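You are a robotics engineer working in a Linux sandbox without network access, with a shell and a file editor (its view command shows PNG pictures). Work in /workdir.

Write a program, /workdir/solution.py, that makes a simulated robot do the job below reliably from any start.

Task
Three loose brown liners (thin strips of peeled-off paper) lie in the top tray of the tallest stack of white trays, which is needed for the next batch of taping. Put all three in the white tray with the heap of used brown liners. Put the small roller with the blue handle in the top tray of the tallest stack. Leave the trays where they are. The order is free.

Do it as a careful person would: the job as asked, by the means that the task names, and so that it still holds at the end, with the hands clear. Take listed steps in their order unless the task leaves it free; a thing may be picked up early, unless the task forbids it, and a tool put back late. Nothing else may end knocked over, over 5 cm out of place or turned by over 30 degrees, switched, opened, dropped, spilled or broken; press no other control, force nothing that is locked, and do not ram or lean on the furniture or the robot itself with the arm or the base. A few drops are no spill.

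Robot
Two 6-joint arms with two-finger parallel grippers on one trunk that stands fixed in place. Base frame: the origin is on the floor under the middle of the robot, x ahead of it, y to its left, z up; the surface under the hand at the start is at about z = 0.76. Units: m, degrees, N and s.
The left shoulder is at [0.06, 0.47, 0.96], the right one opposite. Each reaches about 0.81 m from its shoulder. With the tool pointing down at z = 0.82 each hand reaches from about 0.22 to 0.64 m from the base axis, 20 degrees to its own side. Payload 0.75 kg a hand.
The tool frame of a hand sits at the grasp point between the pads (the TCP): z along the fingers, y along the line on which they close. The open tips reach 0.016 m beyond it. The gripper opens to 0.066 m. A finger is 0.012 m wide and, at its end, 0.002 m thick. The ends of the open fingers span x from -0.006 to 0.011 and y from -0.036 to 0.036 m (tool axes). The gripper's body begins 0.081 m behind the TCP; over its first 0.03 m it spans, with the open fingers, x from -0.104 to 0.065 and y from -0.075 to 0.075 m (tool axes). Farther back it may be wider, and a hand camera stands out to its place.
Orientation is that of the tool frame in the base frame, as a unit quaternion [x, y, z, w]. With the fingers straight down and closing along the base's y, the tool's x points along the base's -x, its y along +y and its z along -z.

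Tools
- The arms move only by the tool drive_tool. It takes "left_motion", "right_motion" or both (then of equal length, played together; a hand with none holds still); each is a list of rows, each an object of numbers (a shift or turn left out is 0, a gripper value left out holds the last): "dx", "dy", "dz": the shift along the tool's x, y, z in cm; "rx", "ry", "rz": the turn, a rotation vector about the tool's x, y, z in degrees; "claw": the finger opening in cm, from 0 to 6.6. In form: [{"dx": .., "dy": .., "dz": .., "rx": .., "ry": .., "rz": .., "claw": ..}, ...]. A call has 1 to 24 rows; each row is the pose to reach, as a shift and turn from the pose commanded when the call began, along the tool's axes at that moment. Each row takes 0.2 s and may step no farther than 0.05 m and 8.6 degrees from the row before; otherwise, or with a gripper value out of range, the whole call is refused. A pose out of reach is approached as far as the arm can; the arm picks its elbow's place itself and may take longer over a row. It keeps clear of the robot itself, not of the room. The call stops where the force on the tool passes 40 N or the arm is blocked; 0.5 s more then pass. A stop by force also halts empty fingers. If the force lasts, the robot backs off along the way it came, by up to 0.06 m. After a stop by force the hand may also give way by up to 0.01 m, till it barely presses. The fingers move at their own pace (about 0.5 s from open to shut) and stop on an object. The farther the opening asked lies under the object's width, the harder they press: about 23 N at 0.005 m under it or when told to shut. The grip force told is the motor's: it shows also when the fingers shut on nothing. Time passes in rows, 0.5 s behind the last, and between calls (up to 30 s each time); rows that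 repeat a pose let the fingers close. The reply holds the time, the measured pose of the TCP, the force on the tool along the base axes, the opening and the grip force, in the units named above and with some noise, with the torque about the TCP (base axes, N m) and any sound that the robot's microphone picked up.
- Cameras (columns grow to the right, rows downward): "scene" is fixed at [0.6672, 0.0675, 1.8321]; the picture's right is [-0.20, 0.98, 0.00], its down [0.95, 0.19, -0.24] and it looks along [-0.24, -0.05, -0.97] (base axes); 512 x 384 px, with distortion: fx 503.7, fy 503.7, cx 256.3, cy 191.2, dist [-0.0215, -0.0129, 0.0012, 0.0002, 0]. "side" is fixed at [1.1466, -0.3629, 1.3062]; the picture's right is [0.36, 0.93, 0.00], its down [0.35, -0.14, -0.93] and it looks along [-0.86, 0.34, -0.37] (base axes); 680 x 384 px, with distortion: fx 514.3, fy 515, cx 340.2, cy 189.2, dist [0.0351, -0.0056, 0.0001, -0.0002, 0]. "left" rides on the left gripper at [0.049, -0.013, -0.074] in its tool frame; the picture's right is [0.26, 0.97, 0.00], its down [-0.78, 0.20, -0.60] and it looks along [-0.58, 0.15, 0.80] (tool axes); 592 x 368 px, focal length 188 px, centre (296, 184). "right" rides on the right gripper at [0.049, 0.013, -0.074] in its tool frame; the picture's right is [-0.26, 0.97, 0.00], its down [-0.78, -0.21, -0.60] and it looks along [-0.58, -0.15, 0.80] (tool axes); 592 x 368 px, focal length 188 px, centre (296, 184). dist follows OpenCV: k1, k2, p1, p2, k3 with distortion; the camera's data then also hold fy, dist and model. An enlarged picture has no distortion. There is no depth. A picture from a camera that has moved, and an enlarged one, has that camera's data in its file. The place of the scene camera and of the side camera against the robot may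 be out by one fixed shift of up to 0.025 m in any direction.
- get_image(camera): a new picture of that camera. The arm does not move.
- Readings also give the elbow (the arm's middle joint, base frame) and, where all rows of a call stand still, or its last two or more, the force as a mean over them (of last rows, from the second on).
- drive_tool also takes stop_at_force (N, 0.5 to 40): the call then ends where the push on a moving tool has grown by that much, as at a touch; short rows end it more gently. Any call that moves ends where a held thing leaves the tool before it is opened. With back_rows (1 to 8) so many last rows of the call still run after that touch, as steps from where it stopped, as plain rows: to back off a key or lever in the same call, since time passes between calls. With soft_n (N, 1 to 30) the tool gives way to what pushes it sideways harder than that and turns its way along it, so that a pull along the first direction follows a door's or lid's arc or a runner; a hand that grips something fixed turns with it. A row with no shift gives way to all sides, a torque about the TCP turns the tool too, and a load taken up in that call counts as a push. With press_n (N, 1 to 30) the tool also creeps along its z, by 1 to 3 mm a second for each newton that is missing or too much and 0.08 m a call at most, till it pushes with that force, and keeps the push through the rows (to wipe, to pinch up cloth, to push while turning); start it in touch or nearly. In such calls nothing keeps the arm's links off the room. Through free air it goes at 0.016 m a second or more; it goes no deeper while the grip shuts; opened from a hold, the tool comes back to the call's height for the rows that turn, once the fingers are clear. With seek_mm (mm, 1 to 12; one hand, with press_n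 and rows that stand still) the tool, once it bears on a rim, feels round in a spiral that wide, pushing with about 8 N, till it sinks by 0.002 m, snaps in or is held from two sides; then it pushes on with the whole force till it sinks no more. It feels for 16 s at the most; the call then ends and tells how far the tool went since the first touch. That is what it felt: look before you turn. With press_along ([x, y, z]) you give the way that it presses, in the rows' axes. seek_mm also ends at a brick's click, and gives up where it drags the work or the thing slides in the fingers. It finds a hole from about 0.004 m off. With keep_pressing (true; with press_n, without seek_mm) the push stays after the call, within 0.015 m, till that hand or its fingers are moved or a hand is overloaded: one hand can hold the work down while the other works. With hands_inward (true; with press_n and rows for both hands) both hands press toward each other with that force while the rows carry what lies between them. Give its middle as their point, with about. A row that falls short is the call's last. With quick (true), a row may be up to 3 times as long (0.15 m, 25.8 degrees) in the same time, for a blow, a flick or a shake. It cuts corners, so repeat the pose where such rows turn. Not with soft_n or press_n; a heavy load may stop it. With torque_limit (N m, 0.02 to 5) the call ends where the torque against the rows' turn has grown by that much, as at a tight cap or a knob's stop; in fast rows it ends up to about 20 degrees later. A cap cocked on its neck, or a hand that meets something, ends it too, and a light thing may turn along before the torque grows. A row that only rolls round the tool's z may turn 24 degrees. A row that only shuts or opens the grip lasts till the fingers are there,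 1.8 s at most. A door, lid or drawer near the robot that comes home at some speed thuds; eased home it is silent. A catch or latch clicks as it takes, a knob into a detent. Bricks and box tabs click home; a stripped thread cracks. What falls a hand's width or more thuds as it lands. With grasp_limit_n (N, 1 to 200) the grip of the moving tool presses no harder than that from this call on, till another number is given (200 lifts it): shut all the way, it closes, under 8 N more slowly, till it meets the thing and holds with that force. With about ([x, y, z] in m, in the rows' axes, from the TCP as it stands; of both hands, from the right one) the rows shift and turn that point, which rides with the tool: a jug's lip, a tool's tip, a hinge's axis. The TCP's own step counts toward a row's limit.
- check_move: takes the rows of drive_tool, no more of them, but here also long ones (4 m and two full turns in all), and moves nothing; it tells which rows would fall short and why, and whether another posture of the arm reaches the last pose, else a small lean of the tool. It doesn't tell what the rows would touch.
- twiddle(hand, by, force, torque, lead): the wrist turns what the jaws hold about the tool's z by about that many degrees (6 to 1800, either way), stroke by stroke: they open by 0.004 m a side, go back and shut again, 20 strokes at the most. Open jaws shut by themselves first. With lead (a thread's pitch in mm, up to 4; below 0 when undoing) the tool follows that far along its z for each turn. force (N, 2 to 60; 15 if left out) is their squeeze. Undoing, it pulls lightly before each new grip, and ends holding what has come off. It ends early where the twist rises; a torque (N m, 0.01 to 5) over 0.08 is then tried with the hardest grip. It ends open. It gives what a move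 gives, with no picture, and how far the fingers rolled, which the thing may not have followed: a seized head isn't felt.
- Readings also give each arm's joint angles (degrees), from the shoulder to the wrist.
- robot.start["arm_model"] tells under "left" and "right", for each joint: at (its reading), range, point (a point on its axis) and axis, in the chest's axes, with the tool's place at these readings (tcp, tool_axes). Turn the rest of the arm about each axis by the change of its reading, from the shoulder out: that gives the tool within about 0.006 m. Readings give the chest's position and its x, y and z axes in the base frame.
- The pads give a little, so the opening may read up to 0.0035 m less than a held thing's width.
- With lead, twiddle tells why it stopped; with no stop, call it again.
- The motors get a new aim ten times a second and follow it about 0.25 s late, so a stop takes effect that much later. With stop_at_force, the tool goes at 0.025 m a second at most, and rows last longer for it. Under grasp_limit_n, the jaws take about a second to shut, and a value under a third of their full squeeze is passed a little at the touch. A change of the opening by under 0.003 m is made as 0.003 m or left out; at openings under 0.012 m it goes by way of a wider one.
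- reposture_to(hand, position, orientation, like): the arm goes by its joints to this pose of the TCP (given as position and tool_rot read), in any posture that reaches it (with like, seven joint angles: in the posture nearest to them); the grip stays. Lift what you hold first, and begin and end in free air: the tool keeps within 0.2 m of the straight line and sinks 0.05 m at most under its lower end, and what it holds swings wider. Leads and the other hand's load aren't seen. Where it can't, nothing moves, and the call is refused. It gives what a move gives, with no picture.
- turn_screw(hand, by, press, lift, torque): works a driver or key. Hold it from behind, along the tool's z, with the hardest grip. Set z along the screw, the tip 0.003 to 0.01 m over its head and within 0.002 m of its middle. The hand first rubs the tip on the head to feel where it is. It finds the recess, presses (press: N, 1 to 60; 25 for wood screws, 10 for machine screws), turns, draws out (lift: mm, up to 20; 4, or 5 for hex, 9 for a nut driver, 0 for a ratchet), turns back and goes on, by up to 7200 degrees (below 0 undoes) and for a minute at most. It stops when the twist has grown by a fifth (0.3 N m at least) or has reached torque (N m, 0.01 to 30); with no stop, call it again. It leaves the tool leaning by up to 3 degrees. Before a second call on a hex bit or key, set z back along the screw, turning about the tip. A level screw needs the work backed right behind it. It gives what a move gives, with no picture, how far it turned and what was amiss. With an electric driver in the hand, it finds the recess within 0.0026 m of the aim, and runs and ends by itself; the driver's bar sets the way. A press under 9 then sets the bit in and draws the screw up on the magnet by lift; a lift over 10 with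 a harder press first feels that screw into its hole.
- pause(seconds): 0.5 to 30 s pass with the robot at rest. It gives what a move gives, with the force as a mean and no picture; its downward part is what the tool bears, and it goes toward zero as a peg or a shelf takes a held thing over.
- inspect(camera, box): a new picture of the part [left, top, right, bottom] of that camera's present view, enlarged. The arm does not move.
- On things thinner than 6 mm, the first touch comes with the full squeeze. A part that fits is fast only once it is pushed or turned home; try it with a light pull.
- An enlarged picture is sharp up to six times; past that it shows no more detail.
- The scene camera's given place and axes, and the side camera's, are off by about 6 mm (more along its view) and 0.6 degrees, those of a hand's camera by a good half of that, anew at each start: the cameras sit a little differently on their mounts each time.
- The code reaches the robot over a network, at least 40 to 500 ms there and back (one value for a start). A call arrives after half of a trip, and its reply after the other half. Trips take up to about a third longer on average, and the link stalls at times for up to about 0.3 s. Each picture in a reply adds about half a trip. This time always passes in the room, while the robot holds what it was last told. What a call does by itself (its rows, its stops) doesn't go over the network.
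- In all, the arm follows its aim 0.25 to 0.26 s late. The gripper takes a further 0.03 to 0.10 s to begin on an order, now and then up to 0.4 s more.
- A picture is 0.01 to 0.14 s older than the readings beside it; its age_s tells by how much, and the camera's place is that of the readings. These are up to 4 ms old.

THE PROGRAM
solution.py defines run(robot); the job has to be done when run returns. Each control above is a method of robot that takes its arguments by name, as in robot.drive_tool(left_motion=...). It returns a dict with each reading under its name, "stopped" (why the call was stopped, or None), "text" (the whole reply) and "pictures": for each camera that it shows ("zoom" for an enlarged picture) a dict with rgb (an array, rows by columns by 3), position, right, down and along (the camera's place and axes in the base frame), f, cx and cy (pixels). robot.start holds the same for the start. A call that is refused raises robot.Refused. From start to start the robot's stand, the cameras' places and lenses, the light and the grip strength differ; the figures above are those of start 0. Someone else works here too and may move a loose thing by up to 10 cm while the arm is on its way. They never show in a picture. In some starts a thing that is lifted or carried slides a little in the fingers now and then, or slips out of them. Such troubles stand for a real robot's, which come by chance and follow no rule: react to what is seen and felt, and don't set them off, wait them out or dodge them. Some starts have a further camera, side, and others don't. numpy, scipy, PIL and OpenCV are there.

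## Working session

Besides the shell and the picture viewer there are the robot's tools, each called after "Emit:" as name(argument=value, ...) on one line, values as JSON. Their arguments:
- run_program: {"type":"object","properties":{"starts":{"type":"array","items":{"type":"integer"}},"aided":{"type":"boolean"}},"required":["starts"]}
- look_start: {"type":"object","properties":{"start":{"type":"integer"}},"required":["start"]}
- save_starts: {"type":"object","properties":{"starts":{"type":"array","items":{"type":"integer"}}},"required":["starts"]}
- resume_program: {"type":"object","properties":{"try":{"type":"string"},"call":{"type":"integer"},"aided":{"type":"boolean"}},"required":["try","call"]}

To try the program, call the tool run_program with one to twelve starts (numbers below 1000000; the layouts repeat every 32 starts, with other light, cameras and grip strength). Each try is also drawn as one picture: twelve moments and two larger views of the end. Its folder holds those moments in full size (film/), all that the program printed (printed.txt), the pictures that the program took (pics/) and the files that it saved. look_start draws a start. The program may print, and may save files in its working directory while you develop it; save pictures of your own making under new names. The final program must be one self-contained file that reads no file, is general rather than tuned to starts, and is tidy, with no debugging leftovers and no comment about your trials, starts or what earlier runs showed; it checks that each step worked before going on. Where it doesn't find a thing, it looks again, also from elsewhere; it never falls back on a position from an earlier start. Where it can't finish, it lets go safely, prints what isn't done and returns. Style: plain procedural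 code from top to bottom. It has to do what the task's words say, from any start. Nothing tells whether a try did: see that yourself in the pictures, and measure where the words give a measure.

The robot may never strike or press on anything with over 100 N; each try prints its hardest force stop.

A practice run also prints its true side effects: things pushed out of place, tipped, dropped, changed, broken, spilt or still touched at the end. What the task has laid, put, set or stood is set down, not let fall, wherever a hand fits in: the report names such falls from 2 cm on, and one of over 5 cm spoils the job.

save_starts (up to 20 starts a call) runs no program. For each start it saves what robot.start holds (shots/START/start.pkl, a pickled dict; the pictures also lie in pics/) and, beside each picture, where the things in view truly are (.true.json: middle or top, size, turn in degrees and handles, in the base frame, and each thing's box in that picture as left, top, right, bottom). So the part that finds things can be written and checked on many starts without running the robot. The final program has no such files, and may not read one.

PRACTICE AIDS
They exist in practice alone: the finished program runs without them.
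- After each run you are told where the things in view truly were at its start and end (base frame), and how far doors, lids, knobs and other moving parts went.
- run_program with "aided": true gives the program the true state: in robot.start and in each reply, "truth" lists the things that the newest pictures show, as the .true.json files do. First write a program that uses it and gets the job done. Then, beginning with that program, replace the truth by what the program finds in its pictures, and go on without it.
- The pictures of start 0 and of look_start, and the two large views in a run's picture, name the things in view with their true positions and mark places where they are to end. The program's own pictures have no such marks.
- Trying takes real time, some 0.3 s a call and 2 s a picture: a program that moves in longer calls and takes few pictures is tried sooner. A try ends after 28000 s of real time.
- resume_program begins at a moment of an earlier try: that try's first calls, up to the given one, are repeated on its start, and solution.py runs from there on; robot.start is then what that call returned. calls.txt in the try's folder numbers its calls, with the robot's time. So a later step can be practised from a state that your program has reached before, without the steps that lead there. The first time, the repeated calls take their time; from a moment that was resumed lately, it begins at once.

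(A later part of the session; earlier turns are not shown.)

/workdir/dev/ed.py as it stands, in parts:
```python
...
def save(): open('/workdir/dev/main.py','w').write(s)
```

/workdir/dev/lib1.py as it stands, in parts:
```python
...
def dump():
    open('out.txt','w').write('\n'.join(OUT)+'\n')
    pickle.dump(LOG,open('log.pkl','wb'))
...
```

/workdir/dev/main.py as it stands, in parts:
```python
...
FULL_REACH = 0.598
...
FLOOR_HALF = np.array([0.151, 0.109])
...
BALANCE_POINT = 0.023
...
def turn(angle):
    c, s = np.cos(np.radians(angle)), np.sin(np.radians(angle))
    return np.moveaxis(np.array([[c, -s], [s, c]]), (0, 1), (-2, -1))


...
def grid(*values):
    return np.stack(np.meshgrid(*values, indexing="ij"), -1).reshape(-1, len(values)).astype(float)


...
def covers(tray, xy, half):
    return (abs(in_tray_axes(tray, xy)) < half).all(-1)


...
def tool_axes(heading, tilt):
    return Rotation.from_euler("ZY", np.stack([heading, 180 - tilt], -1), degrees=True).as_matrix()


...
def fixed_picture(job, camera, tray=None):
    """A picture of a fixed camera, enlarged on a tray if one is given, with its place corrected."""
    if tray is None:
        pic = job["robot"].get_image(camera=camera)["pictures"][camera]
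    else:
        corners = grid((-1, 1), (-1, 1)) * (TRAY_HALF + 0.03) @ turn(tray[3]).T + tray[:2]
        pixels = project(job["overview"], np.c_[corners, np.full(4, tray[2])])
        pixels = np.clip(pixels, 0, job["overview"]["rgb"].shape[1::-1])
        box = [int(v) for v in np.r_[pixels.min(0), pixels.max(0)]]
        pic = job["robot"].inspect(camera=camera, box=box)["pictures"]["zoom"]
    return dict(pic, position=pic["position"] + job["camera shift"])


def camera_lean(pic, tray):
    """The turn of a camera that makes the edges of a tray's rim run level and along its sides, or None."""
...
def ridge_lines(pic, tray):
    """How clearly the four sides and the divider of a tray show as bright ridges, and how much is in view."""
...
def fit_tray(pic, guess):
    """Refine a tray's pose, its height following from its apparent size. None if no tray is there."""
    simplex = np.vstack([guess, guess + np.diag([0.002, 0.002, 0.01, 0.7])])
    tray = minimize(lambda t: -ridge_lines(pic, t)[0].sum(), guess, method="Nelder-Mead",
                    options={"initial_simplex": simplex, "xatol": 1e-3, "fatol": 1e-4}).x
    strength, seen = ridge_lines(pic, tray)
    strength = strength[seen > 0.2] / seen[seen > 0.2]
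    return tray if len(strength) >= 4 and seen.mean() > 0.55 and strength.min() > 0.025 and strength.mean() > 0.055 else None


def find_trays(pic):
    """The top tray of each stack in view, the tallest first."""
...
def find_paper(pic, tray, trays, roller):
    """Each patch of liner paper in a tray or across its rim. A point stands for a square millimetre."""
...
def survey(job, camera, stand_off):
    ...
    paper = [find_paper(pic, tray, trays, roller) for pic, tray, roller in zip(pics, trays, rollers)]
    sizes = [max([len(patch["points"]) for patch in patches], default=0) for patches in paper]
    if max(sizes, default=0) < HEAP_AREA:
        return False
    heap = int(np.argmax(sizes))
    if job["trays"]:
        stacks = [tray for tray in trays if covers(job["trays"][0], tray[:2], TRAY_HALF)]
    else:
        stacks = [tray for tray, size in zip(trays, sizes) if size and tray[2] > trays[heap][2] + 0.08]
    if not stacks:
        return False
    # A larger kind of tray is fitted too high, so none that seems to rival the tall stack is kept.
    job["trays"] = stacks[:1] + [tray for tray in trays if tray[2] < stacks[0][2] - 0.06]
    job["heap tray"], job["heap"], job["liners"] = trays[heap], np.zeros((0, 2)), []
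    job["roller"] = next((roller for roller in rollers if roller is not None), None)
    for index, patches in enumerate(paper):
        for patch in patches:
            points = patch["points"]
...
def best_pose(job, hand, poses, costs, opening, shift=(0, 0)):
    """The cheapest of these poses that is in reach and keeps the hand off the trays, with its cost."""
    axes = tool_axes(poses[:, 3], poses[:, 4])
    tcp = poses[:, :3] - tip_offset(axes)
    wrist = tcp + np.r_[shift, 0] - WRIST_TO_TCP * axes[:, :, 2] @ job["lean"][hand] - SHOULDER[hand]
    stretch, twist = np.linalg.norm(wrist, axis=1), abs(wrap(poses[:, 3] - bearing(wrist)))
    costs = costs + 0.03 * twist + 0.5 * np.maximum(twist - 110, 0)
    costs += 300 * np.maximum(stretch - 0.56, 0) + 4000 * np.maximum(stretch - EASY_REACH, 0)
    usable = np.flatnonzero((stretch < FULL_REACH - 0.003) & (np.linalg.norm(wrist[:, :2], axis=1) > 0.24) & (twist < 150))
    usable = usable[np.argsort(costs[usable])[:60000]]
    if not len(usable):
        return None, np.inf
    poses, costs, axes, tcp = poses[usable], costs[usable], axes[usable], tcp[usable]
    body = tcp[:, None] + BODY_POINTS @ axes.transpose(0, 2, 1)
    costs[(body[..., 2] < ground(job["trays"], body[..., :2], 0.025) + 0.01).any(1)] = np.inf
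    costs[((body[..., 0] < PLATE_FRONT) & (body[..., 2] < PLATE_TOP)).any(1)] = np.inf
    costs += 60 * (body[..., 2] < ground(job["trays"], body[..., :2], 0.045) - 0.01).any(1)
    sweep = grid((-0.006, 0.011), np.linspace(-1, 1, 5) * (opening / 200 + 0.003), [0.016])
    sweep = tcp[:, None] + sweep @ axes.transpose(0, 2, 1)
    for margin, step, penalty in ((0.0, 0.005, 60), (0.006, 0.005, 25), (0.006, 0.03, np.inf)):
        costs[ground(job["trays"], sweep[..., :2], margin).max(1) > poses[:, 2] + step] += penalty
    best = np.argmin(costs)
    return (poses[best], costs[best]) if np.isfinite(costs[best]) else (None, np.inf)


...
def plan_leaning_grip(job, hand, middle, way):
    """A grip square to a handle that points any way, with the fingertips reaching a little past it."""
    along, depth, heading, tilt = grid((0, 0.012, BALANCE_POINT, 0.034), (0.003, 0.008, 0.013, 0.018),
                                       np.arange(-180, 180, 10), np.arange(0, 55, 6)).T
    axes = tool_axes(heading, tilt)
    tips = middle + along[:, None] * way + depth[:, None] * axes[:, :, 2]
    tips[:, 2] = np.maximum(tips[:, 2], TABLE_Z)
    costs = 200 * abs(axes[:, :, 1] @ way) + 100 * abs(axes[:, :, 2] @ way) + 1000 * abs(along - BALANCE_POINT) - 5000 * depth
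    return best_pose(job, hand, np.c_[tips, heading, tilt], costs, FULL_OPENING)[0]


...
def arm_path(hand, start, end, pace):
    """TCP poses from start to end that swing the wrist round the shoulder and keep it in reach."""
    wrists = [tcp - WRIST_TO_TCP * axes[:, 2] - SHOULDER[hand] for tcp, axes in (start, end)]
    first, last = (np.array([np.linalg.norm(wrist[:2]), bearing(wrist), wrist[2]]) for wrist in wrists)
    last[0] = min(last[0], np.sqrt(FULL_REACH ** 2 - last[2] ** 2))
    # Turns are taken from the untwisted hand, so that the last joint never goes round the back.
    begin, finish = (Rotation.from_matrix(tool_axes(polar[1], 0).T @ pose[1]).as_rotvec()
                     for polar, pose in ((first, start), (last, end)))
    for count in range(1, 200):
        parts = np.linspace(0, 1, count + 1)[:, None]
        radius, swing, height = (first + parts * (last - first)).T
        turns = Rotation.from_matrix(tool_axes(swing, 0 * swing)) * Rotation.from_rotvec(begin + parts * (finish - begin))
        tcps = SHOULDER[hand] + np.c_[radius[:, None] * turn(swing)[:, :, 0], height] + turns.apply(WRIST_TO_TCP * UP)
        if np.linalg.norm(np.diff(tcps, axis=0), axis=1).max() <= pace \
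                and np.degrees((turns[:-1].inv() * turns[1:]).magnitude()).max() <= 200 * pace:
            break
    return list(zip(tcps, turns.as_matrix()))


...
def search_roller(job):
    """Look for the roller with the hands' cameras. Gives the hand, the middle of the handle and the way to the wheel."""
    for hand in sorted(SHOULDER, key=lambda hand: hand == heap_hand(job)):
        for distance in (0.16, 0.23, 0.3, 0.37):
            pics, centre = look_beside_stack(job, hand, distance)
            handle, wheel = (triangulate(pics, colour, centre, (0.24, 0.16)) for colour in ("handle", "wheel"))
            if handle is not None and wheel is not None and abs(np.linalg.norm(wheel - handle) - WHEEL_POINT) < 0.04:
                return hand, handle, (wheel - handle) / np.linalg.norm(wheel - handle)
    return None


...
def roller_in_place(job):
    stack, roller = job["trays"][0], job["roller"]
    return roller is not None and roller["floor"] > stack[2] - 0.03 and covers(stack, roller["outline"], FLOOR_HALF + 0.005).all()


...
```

Emit:
save_starts(starts=[3200,3201,3202,3203,3204,3205,3206,3207,3208,3209,3210,3211,3212,3213,3214,3215,3216,3217,3218,3219])

```text
shots/3200: start.pkl, pics/000_scene.true.json, pics/000_right.true.json, pics/000_left.true.json, pics/000_side.true.json
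shots/3201: start.pkl, pics/000_scene.true.json, pics/000_right.true.json, pics/000_left.true.json, pics/000_side.true.json
shots/3202: start.pkl, pics/000_scene.true.json, pics/000_right.true.json, pics/000_left.true.json, pics/000_side.true.json
shots/3203: start.pkl, pics/000_scene.true.json, pics/000_right.true.json, pics/000_left.true.json, pics/000_side.true.json
shots/3204: start.pkl, pics/000_scene.true.json, pics/000_right.true.json, pics/000_left.true.json, pics/000_side.true.json
shots/3205: start.pkl, pics/000_scene.true.json, pics/000_right.true.json, pics/000_left.true.json, pics/000_side.true.json
shots/3206: start.pkl, pics/000_scene.true.json, pics/000_right.true.json, pics/000_left.true.json, pics/000_side.true.json
shots/3207: start.pkl, pics/000_scene.true.json, pics/000_right.true.json, pics/000_left.true.json, pics/000_side.true.json
shots/3208: start.pkl, pics/000_scene.true.json, pics/000_right.true.json, pics/000_left.true.json, pics/000_side.true.json
shots/3209: start.pkl, pics/000_scene.true.json, pics/000_right.true.json, pics/000_left.true.json, pics/000_side.true.json
shots/3210: start.pkl, pics/000_scene.true.json, pics/000_right.true.json, pics/000_left.true.json, pics/000_side.true.json
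shots/3211: start.pkl, pics/000_scene.true.json, pics/000_right.true.json, pics/000_left.true.json, pics/000_side.true.json
shots/3212: start.pkl, pics/000_scene.true.json, pics/000_right.true.json, pics/000_left.true.json, pics/000_side.true.json
shots/3213: start.pkl, pics/000_scene.true.json, pics/000_right.true.json, pics/000_left.true.json, pics/000_side.true.json
shots/3214: start.pkl, pics/000_scene.true.json, pics/000_right.true.json, pics/000_left.true.json, pics/000_side.true.json
shots/3215: start.pkl, pics/000_scene.true.json, pics/000_right.true.json, pics/000_left.true.json, pics/000_side.true.json
shots/3216: start.pkl, pics/000_scene.true.json, pics/000_right.true.json, pics/000_left.true.json, pics/000_side.true.json
shots/3217: start.pkl, pics/000_scene.true.json, pics/000_right.true.json, pics/000_left.true.json, pics/000_side.true.json
shots/3218: start.pkl, pics/000_scene.true.json, pics/000_right.true.json, pics/000_left.true.json, pics/000_side.true.json
shots/3219: start.pkl, pics/000_scene.true.json, pics/000_right.true.json, pics/000_left.true.json, pics/000_side.true.json
```

Emit:
save_starts(starts=[6400,6401,6402,6403,6404,6405,6406,6407,6408,6409,6410,6411,6412,6413,6414,6415,6416,6417,6418,6419])

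```text
shots/6400: start.pkl, pics/000_scene.true.json, pics/000_right.true.json, pics/000_left.true.json, pics/000_side.true.json
shots/6401: start.pkl, pics/000_scene.true.json, pics/000_right.true.json, pics/000_left.true.json, pics/000_side.true.json
shots/6402: start.pkl, pics/000_scene.true.json, pics/000_right.true.json, pics/000_left.true.json, pics/000_side.true.json
shots/6403: start.pkl, pics/000_scene.true.json, pics/000_right.true.json, pics/000_left.true.json, pics/000_side.true.json
shots/6404: start.pkl, pics/000_scene.true.json, pics/000_right.true.json, pics/000_left.true.json, pics/000_side.true.json
shots/6405: start.pkl, pics/000_scene.true.json, pics/000_right.true.json, pics/000_left.true.json, pics/000_side.true.json
shots/6406: start.pkl, pics/000_scene.true.json, pics/000_right.true.json, pics/000_left.true.json, pics/000_side.true.json
shots/6407: start.pkl, pics/000_scene.true.json, pics/000_right.true.json, pics/000_left.true.json, pics/000_side.true.json
shots/6408: start.pkl, pics/000_scene.true.json, pics/000_right.true.json, pics/000_left.true.json, pics/000_side.true.json
shots/6409: start.pkl, pics/000_scene.true.json, pics/000_right.true.json, pics/000_left.true.json, pics/000_side.true.json
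shots/6410: start.pkl, pics/000_scene.true.json, pics/000_right.true.json, pics/000_left.true.json, pics/000_side.true.json
shots/6411: start.pkl, pics/000_scene.true.json, pics/000_right.true.json, pics/000_left.true.json, pics/000_side.true.json
shots/6412: start.pkl, pics/000_scene.true.json, pics/000_right.true.json, pics/000_left.true.json, pics/000_side.true.json
shots/6413: start.pkl, pics/000_scene.true.json, pics/000_right.true.json, pics/000_left.true.json, pics/000_side.true.json
shots/6414: start.pkl, pics/000_scene.true.json, pics/000_right.true.json, pics/000_left.true.json, pics/000_side.true.json
shots/6415: start.pkl, pics/000_scene.true.json, pics/000_right.true.json, pics/000_left.true.json, pics/000_side.true.json
shots/6416: start.pkl, pics/000_scene.true.json, pics/000_right.true.json, pics/000_left.true.json, pics/000_side.true.json
shots/6417: start.pkl, pics/000_scene.true.json, pics/000_right.true.json, pics/000_left.true.json, pics/000_side.true.json
shots/6418: start.pkl, pics/000_scene.true.json, pics/000_right.true.json, pics/000_left.true.json, pics/000_side.true.json
shots/6419: start.pkl, pics/000_scene.true.json, pics/000_right.true.json, pics/000_left.true.json, pics/000_side.true.json
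```

Emit:
save_starts(starts=[9600,9601,9602,9603,9604,9605,9606,9607,9608,9609,9610,9611,9612,9613,9614,9615,9616,9617,9618,9619])

```text
shots/9600: start.pkl, pics/000_scene.true.json, pics/000_right.true.json, pics/000_left.true.json, pics/000_side.true.json
shots/9601: start.pkl, pics/000_scene.true.json, pics/000_right.true.json, pics/000_left.true.json, pics/000_side.true.json
shots/9602: start.pkl, pics/000_scene.true.json, pics/000_right.true.json, pics/000_left.true.json, pics/000_side.true.json
shots/9603: start.pkl, pics/000_scene.true.json, pics/000_right.true.json, pics/000_left.true.json, pics/000_side.true.json
shots/9604: start.pkl, pics/000_scene.true.json, pics/000_right.true.json, pics/000_left.true.json, pics/000_side.true.json
shots/9605: start.pkl, pics/000_scene.true.json, pics/000_right.true.json, pics/000_left.true.json, pics/000_side.true.json
shots/9606: start.pkl, pics/000_scene.true.json, pics/000_right.true.json, pics/000_left.true.json, pics/000_side.true.json
shots/9607: start.pkl, pics/000_scene.true.json, pics/000_right.true.json, pics/000_left.true.json, pics/000_side.true.json
shots/9608: start.pkl, pics/000_scene.true.json, pics/000_right.true.json, pics/000_left.true.json, pics/000_side.true.json
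shots/9609: start.pkl, pics/000_scene.true.json, pics/000_right.true.json, pics/000_left.true.json, pics/000_side.true.json
shots/9610: start.pkl, pics/000_scene.true.json, pics/000_right.true.json, pics/000_left.true.json, pics/000_side.true.json
shots/9611: start.pkl, pics/000_scene.true.json, pics/000_right.true.json, pics/000_left.true.json, pics/000_side.true.json
shots/9612: start.pkl, pics/000_scene.true.json, pics/000_right.true.json, pics/000_left.true.json, pics/000_side.true.json
shots/9613: start.pkl, pics/000_scene.true.json, pics/000_right.true.json, pics/000_left.true.json, pics/000_side.true.json
shots/9614: start.pkl, pics/000_scene.true.json, pics/000_right.true.json, pics/000_left.true.json, pics/000_side.true.json
shots/9615: start.pkl, pics/000_scene.true.json, pics/000_right.true.json, pics/000_left.true.json, pics/000_side.true.json
shots/9616: start.pkl, pics/000_scene.true.json, pics/000_right.true.json, pics/000_left.true.json, pics/000_side.true.json
shots/9617: start.pkl, pics/000_scene.true.json, pics/000_right.true.json, pics/000_left.true.json, pics/000_side.true.json
shots/9618: start.pkl, pics/000_scene.true.json, pics/000_right.true.json, pics/000_left.true.json, pics/000_side.true.json
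shots/9619: start.pkl, pics/000_scene.true.json, pics/000_right.true.json, pics/000_left.true.json, pics/000_side.true.json
```

```bash
cd /workdir; python -c "
import json;j=json.load(open('shots/3200/pics/000_scene.true.json'));print(str(j)[:300])"
cat > dev/t13.py <<'E'
import pickle,sys,glob,json,numpy as np,cv2
sys.path.insert(0,'dev'); import main as M
from multiprocessing import Pool
def things(d):
    T=[]
    for f in glob.glob(d+'/pics/*.true.json'):
        j=json.load(open(f)); T+=j if isinstance(j,list) else j['things']
    return T
def one(d):
    p=pickle.load(open(d+'/start.pkl','rb'))['pictures']['scene']; p={k:(np.array(v) if isinstance(v,list) else v) for k,v in p.items()}
    T=things(d); w=[t for t in T if t['name']=='work tray'][0]; c=np.array(w['middle']); yaw=w['turn']+90 if 'turn' in w else w['turned']+90
    want={'stack':np.r_[c[:2],.934,yaw],'heap':np.r_[c[:2]+M.turn(yaw)@(-.015,.322),.777,yaw+1.5],'roll':np.r_[c[:2]+M.turn(yaw)@(.02,-.333),.816,yaw+5]}
    tr=M.find_trays(p); res={}
    for k,t in want.items():
        e=[x-t for x in tr if np.linalg.norm(x[:2]-t[:2])<0.08]
        res[k]=(e[0] if e else None, M.ridge_lines(p,t)[1].mean())
    return d[6:],res,len(tr)
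if __name__=='__main__':
    R=Pool(2).map(one,[d for d in sorted(glob.glob('shots/*')) if int(d[6:])>3000]); pickle.dump(R,open('dev/t13.pkl','wb'))
    for k in ('stack','heap','roll'):
        E=np.array([r[k][0] for _,r,_ in R if r[k][0] is not None])
        print(k,len(E),'xy',np.sort(np.linalg.norm(E[:,:2],axis=1))[-3:].round(3),'z',np.sort(E[:,2])[[0,1,-2,-1]].round(3),'inview',np.sort([r[k][1] for _,r,_ in R])[:5].round(2),'missing',[d for d,r,_ in R if r[k][0] is None])
E
time python dev/t13.py
```

```text
{'time_s': 0.0, 'things': [{'name': 'used liner', 'centre': [0.358, 0.003, 0.92], 'corners': [[0.386, 0.009, 0.922], [0.373, 0.027, 0.922], [0.33, -0.004, 0.92], [0.343, -0.022, 0.92]], 'top_z': 0.922, 'own_corners': [[0.373, 0.027, 0.922], [0.33, -0.004, 0.92], [0.343, -0.022, 0.92], [0.386, 0.009,multiprocessing.pool.RemoteTraceback: 
"""
Traceback (most recent call last):
  File "/workdir/dev/t13.py", line 11, in one
    T=things(d); w=[t for t in T if t['name']=='work tray'][0]; c=np.array(w['middle']); yaw=w['turn']+90 if 'turn' in w else w['turned']+90
                                                                           ~^^^^^^^^^^
KeyError: 'middle'
"""

The above exception was the direct cause of the following exception:

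Traceback (most recent call last):
  File "/workdir/dev/t13.py", line 19, in <module>
    R=Pool(2).map(one,[d for d in sorted(glob.glob('shots/*')) if int(d[6:])>3000]); pickle.dump(R,open('dev/t13.pkl','wb'))
KeyError: 'middle'

real	0m0.428s
user	0m0.509s
sys	0m0.069s
```

```bash
cd /workdir && python -c "
import json;j=json.load(open('shots/3200/pics/000_scene.true.json'));print([t for t in j['things'] if t['name']=='work tray'])"
sed -i "s/w\['middle'\]/w['centre']/; s/yaw=w\['turn'\]+90 if 'turn' in w else w\['turned'\]+90/yaw=[v for k,v in w.items() if 'yaw' in k or 'turn' in k][0]+90/" dev/t13.py; time python dev/t13.py 2>&1 | tail -5
```

```text
[{'name': 'work tray', 'centre': [0.441, -0.038, 0.925], 'size': [0.255, 0.34, 0.017], 'yaw': -90.0, 'tilt': 0, 'foot_top_z': [0.916, 0.935], 'box': [143, 109, 304, 295]}]
stack 53 xy [0.024 0.024 0.026] z [-0.016 -0.014  0.016  0.018] inview [1. 1. 1. 1. 1.] missing ['3203', '3214', '6414', '6417', '9609', '9613', '9619']
heap 55 xy [0.024 0.027 0.028] z [-0.018 -0.017  0.016  0.019] inview [0.76 0.76 0.78 0.84 0.87] missing ['3208', '6401', '6407', '9614', '9618']
roll 59 xy [0.028 0.028 0.028] z [-0.019 -0.019  0.023  0.028] inview [0.68 0.68 0.69 0.69 0.7 ] missing ['3216']
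real	0m33.351s
user	0m54.932s
sys	0m6.388s
```

```bash
cd /workdir && python - <<'E'
import pickle,cv2,numpy as np
ims=[]
for d in '3203 3214 6414 6417 9609 9613 9619 3208 6401 6407 9614 9618'.split():
    im=cv2.resize(pickle.load(open(f'shots/{d}/start.pkl','rb'))['pictures']['scene']['rgb'][...,::-1],(320,240),interpolation=cv2.INTER_AREA); cv2.putText(im,d,(3,14),0,0.5,(0,255,255)); ims.append(im)
cv2.imwrite('view/a.png',np.vstack([np.hstack(ims[k:k+4]) for k in (0,4,8)]))
E
```

```text
(no output)
```

View /workdir/view/a.png

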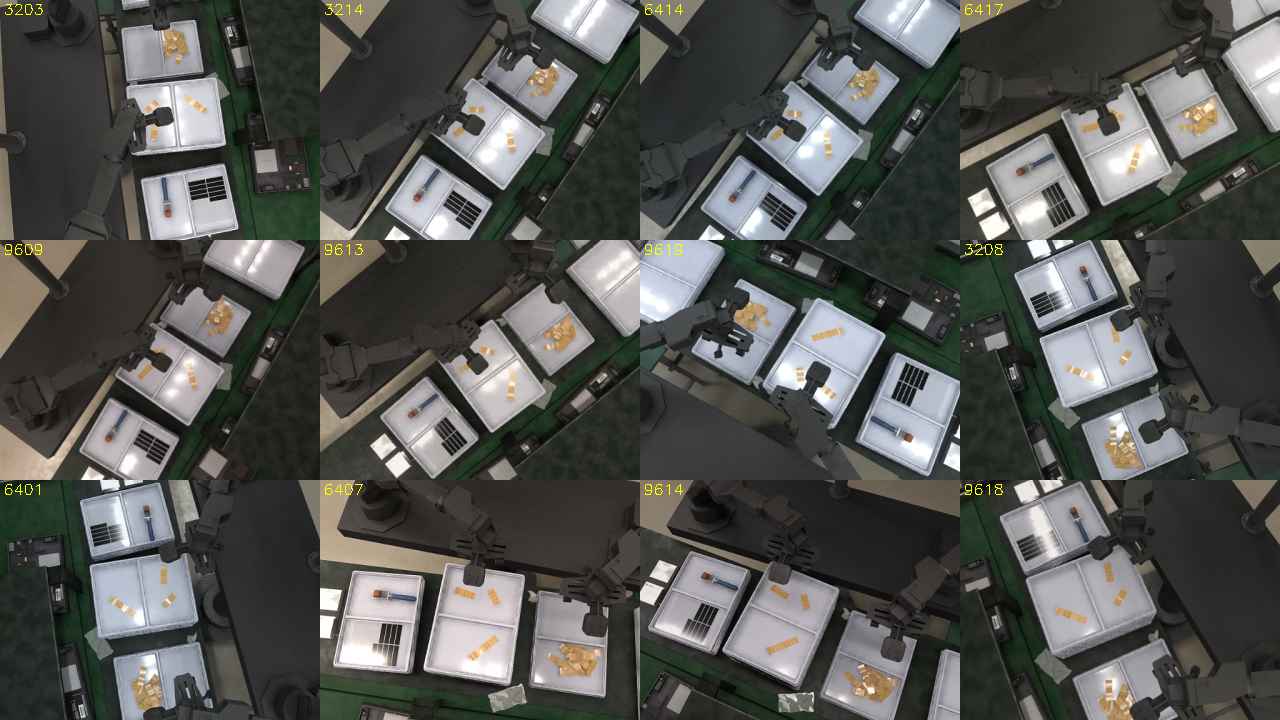

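```bash
cd /workdir && cat > dev/t14.py <<'E'
import pickle,sys,numpy as np
sys.path.insert(0,'dev'); import main as M; from t13 import things
np.set_printoptions(precision=3,suppress=True,linewidth=200)
for d,k in [(a,'stack') for a in '3203 6417 9619'.split()]+[(a,'heap') for a in '3208 6401 6407 9614 9618'.split()]+[('3216','roll')]:
    d='shots/'+d; p=pickle.load(open(d+'/start.pkl','rb'))['pictures']['scene']; p={k:(np.array(v) if isinstance(v,list) else v) for k,v in p.items()}
    w=[t for t in things(d) if t['name']=='work tray'][0]; c=np.array(w['centre']); yaw=w['yaw']+90
    t={'stack':np.r_[c[:2],.934,yaw],'heap':np.r_[c[:2]+M.turn(yaw)@(-.015,.322),.777,yaw+1.5],'roll':np.r_[c[:2]+M.turn(yaw)@(.02,-.333),.816,yaw+5]}[k]
    G=t+M.grid(np.arange(-.024,.025,.004),np.arange(-.024,.025,.004),(-.015,0,.015),(-.7,0,.7))
    g=G[np.argmax([M.ridge_lines(p,g)[0].sum() for g in G])]
    g=M.minimize(lambda t:-M.ridge_lines(p,t)[0].sum(),g,method='Nelder-Mead',options={'initial_simplex':np.vstack([g,g+np.diag([.002,.002,.01,.7])])}).x
    s,v=M.ridge_lines(p,g); print(d[6:],k,'strength',s/np.maximum(v,.01),'seen',v.round(1),'fit',M.fit_tray(p,g) is not None)
E
python dev/t14.py
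```

```text
3203 stack strength [-0.     0.12   0.08   0.089  0.114] seen [1. 1. 1. 1. 1.] fit False
6417 stack strength [0.024 0.117 0.088 0.089 0.085] seen [1. 1. 1. 1. 1.] fit False
9619 stack strength [-0.003  0.119  0.108  0.103  0.078] seen [1. 1. 1. 1. 1.] fit False
3208 heap strength [0.017 0.12  0.044 0.107 0.118] seen [1.  1.  0.9 1.  0.7] fit False
6401 heap strength [0.079 0.111 0.055 0.086 0.017] seen [1.  1.  0.9 1.  0.5] fit False
6407 heap strength [0.025 0.09  0.111 0.093 0.103] seen [1. 1. 1. 1. 1.] fit False
9614 heap strength [0.007 0.095 0.116 0.098 0.114] seen [1.  1.  0.8 1.  1. ] fit False
9618 heap strength [0.04  0.086 0.091 0.075 0.013] seen [1.  0.9 0.6 1.  0.2] fit False
3216 roll strength [ 0.103  0.116 -0.002  0.117  0.097] seen [1.  1.  1.  0.7 1. ] fit False
```

```bash
cd /workdir && python - <<'E'
import sys; sys.path.insert(0,'dev'); from ed import *
rep('''    strength = strength[seen > 0.2] / seen[seen > 0.2]
    return tray if len(strength) >= 4 and seen.mean() > 0.55 and strength.min() > 0.025 and strength.mean() > 0.055 else None
''','''    strength = np.sort(strength[seen > 0.2] / seen[seen > 0.2])
    if len(strength) < 4 or seen.mean() < 0.55:
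        return None
    all_show = strength[0] > 0.025 and strength.mean() > 0.055
    four_are_clear = strength[-4] > 0.035 and strength[-4:].mean() > 0.07
    return tray if all_show or four_are_clear else None
''')
save()
s=open('dev/t13.py').read()
s=s.replace("return d[6:],res,len(tr)","return d[6:],res,[np.r_[(x[:2]-c[:2])@M.turn(yaw),x[2]].round(2).tolist() for x in tr if min(np.linalg.norm(x[:2]-t[:2]) for t in want.values())>0.08]").replace(" if int(d[6:])>3000","")+"    print([(d,x) for d,_,x in R if x])\n"
open('dev/t13.py','w').write(s)
E
python dev/t13.py
```

```text
stack 92 xy [0.024 0.026 0.03 ] z [-0.016 -0.014  0.019  0.023] inview [1. 1. 1. 1. 1.] missing []
heap 92 xy [0.026 0.027 0.028] z [-0.018 -0.017  0.02   0.026] inview [0.76 0.76 0.78 0.84 0.86] missing []
roll 92 xy [0.028 0.028 0.031] z [-0.019 -0.014  0.028  0.028] inview [0.68 0.68 0.68 0.69 0.69] missing []
[('10', [[0.04, 0.55, 0.91]]), ('101', [[0.01, 0.58, 0.95]]), ('13', [[0.06, 0.6, 0.98]]), ('16', [[0.07, 0.62, 0.98]]), ('18', [[0.05, 0.62, 0.97]]), ('19', [[0.03, 0.57, 0.93]]), ('3205', [[0.01, 0.58, 0.95]]), ('3214', [[0.01, 0.59, 0.94]]), ('3218', [[0.03, 0.57, 0.93]]), ('3219', [[0.04, 0.56, 0.95]]), ('6404', [[0.05, 0.57, 0.92]]), ('6411', [[0.02, 0.59, 0.92]]), ('6414', [[0.01, 0.59, 0.95]]), ('6418', [[0.08, 0.62, 0.97]]), ('8', [[0.03, 0.55, 0.95]]), ('9609', [[0.01, 0.61, 0.94]]), ('9611', [[0.07, 0.56, 0.97]]), ('9613', [[-0.15, 0.58, 0.93]]), ('9615', [[0.01, 0.56, 0.93]]), ('9617', [[0.04, 0.62, 1.0]])]
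```

```bash
cd /workdir && cat > dev/t15.py <<'E'
import pickle,sys,numpy as np
sys.path.insert(0,'dev'); import main as M
for d,_,x in pickle.load(open('dev/t13.pkl','rb')):
    if not x: continue
    p=pickle.load(open(f'shots/{d}/start.pkl','rb'))['pictures']['scene']; p={k:(np.array(v) if isinstance(v,list) else v) for k,v in p.items()}
    tr=M.find_trays(p); f=max(tr,key=lambda t:t[1]); h=min(tr,key=lambda t:t[2]); s,v=M.ridge_lines(p,f)
    A=lambda t,T:[len(q['points']) for q in M.find_paper(p,t,T,None)]
    print(d,A(f,tr),'heap',max(A(h,tr),default=0),max(A(h,[t for t in tr if t is not f]),default=0),'score %.2f'%s.sum(),end=' | ')
E
python dev/t15.py
```

```text
10 [] heap 14062 14062 score 0.35 | 101 [] heap 14216 14216 score 0.31 | 13 [] heap 14289 14289 score 0.28 | 16 [] heap 14486 14486 score 0.24 | 18 [] heap 14423 14423 score 0.27 | 19 [] heap 13886 13886 score 0.25 | 3205 [] heap 14218 14218 score 0.42 | 3214 [] heap 12642 12642 score 0.33 | 3218 [] heap 13983 13983 score 0.42 | 3219 [] heap 14002 14002 score 0.33 | 6404 [] heap 13889 13889 score 0.34 | 6411 [] heap 14157 14157 score 0.29 | 6414 [] heap 13050 13050 score 0.29 | 6418 [] heap 14407 14407 score 0.28 | 8 [] heap 13764 13764 score 0.35 | 9609 [] heap 14485 14485 score 0.29 | 9611 [] heap 14397 14397 score 0.36 | 9613 [] heap 14297 14297 score 0.23 | 9615 [] heap 14488 14488 score 0.29 | 9617 [] heap 14171 14171 score 0.27 | 
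```

```bash
cd /workdir && python - <<'E'
import sys; sys.path.insert(0,'dev'); from ed import *
rep('''        stacks = [tray for tray, size in zip(trays, sizes) if size and tray[2] > trays[heap][2] + 0.08]
''','''        stacks = [trays[i] for i in np.argsort(sizes)[::-1] if sizes[i] and trays[i][2] > trays[heap][2] + 0.08]
''')
rep('''        pic = job["robot"].inspect(camera=camera, box=box)["pictures"]["zoom"]
''','''        try:
            pic = job["robot"].inspect(camera=camera, box=box)["pictures"]["zoom"]
        except job["robot"].Refused:
            return job["overview"]
''')
rep('''    usable = np.flatnonzero((stretch < FULL_REACH - 0.003) & (np.linalg.norm(wrist[:, :2], axis=1) > 0.24) & (twist < 150))
''','''    in_reach = (stretch < FULL_REACH - 0.003) & (np.linalg.norm(wrist[:, :2], axis=1) > 0.24)
    usable = np.flatnonzero(in_reach & (twist < 150))
''')
rep('''    costs = 200 * abs(axes[:, :, 1] @ way) + 100 * abs(axes[:, :, 2] @ way) + 1000 * abs(along - BALANCE_POINT) - 5000 * depth
''','''    costs = 200 * abs(axes[:, :, 1] @ way) + 100 * abs(axes[:, :, 2] @ way)
    costs += 1000 * abs(along - BALANCE_POINT) - 5000 * depth
''')
rep('''        turns = Rotation.from_matrix(tool_axes(swing, 0 * swing)) * Rotation.from_rotvec(begin + parts * (finish - begin))
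''','''        twists = Rotation.from_rotvec(begin + parts * (finish - begin))
        turns = Rotation.from_matrix(tool_axes(swing, 0 * swing)) * twists
''')
rep('''    return roller is not None and roller["floor"] > stack[2] - 0.03 and covers(stack, roller["outline"], FLOOR_HALF + 0.005).all()
''','''    if roller is None or roller["floor"] < stack[2] - 0.03:
        return False
    return covers(stack, roller["outline"], FLOOR_HALF + 0.005).all()
''')
rep('''"""Look for the roller with the hands' cameras. Gives the hand, the middle of the handle and the way to the wheel."""''','''"""Look for the roller with the hands' cameras. Gives the hand, the handle's middle and the way to the wheel."""''')
save()
E
awk 'length>120{print FILENAME": "FNR": "length}' dev/main.py; grep -n -i -E "print\(|open\(|pickle|truth|debug|trial|start [0-9]" dev/main.py | cut -c1-110; grep -n "#" dev/main.py | grep -v -- "-----" | cut -c1-130
cp dev/main.py dev/main_v7.py; cp dev/main.py solution.py; python -c "import solution" && md5sum solution.py
```

```text
dev/main.py: 328: 122
dev/main.py: 445: 122
956:        print("Not done: the tallest stack and the tray with the heap can't both be seen.")
962:        print(f"Not done: {left_over or len(job['liners'])} liner(s) still lie outside the tray with the h
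964:        print(f"Not confirmed: no loose liner is in view, but only {arrived} were seen to arrive.")
966:        print("Not done: the roller isn't in the top tray of the tallest stack.")
16:LINER_CURL = 0.002  # m, the mean height of a liner over what it lies on
17:HEAP_AREA = 4000  # mm^2, more than any single liner covers
19:# The robot (m). Points of the hand are in tool axes.
24:PLATE_FRONT, PLATE_TOP = 0.19, 0.845  # the space kept free round the plate that the arms stand on
29:# The trays (m): half sizes of the outline, of the bright ridge on the rim and of the floor.
36:# The roller (m), from the middle of its handle toward its wheel.
42:# Finger openings (cm). A liner is pinched lightly, by a gap about as wide as the doubled paper.
367:            # One that leans on the tall stack seems nearer to it than its foot is.
413:    # A larger kind of tray is fitted too high, so none that seems to rival the tall stack is kept.
624:    # Turns are taken from the untwisted hand, so that the last joint never goes round the back.
758:            # A leaning hand's camera now skims the floor, so distance is judged from the higher view.
808:        # Rising to one side keeps a liner that stays behind out of line with the fingertips.
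4b8d91831b4ff2576c01d39cf1a53481  solution.py
```

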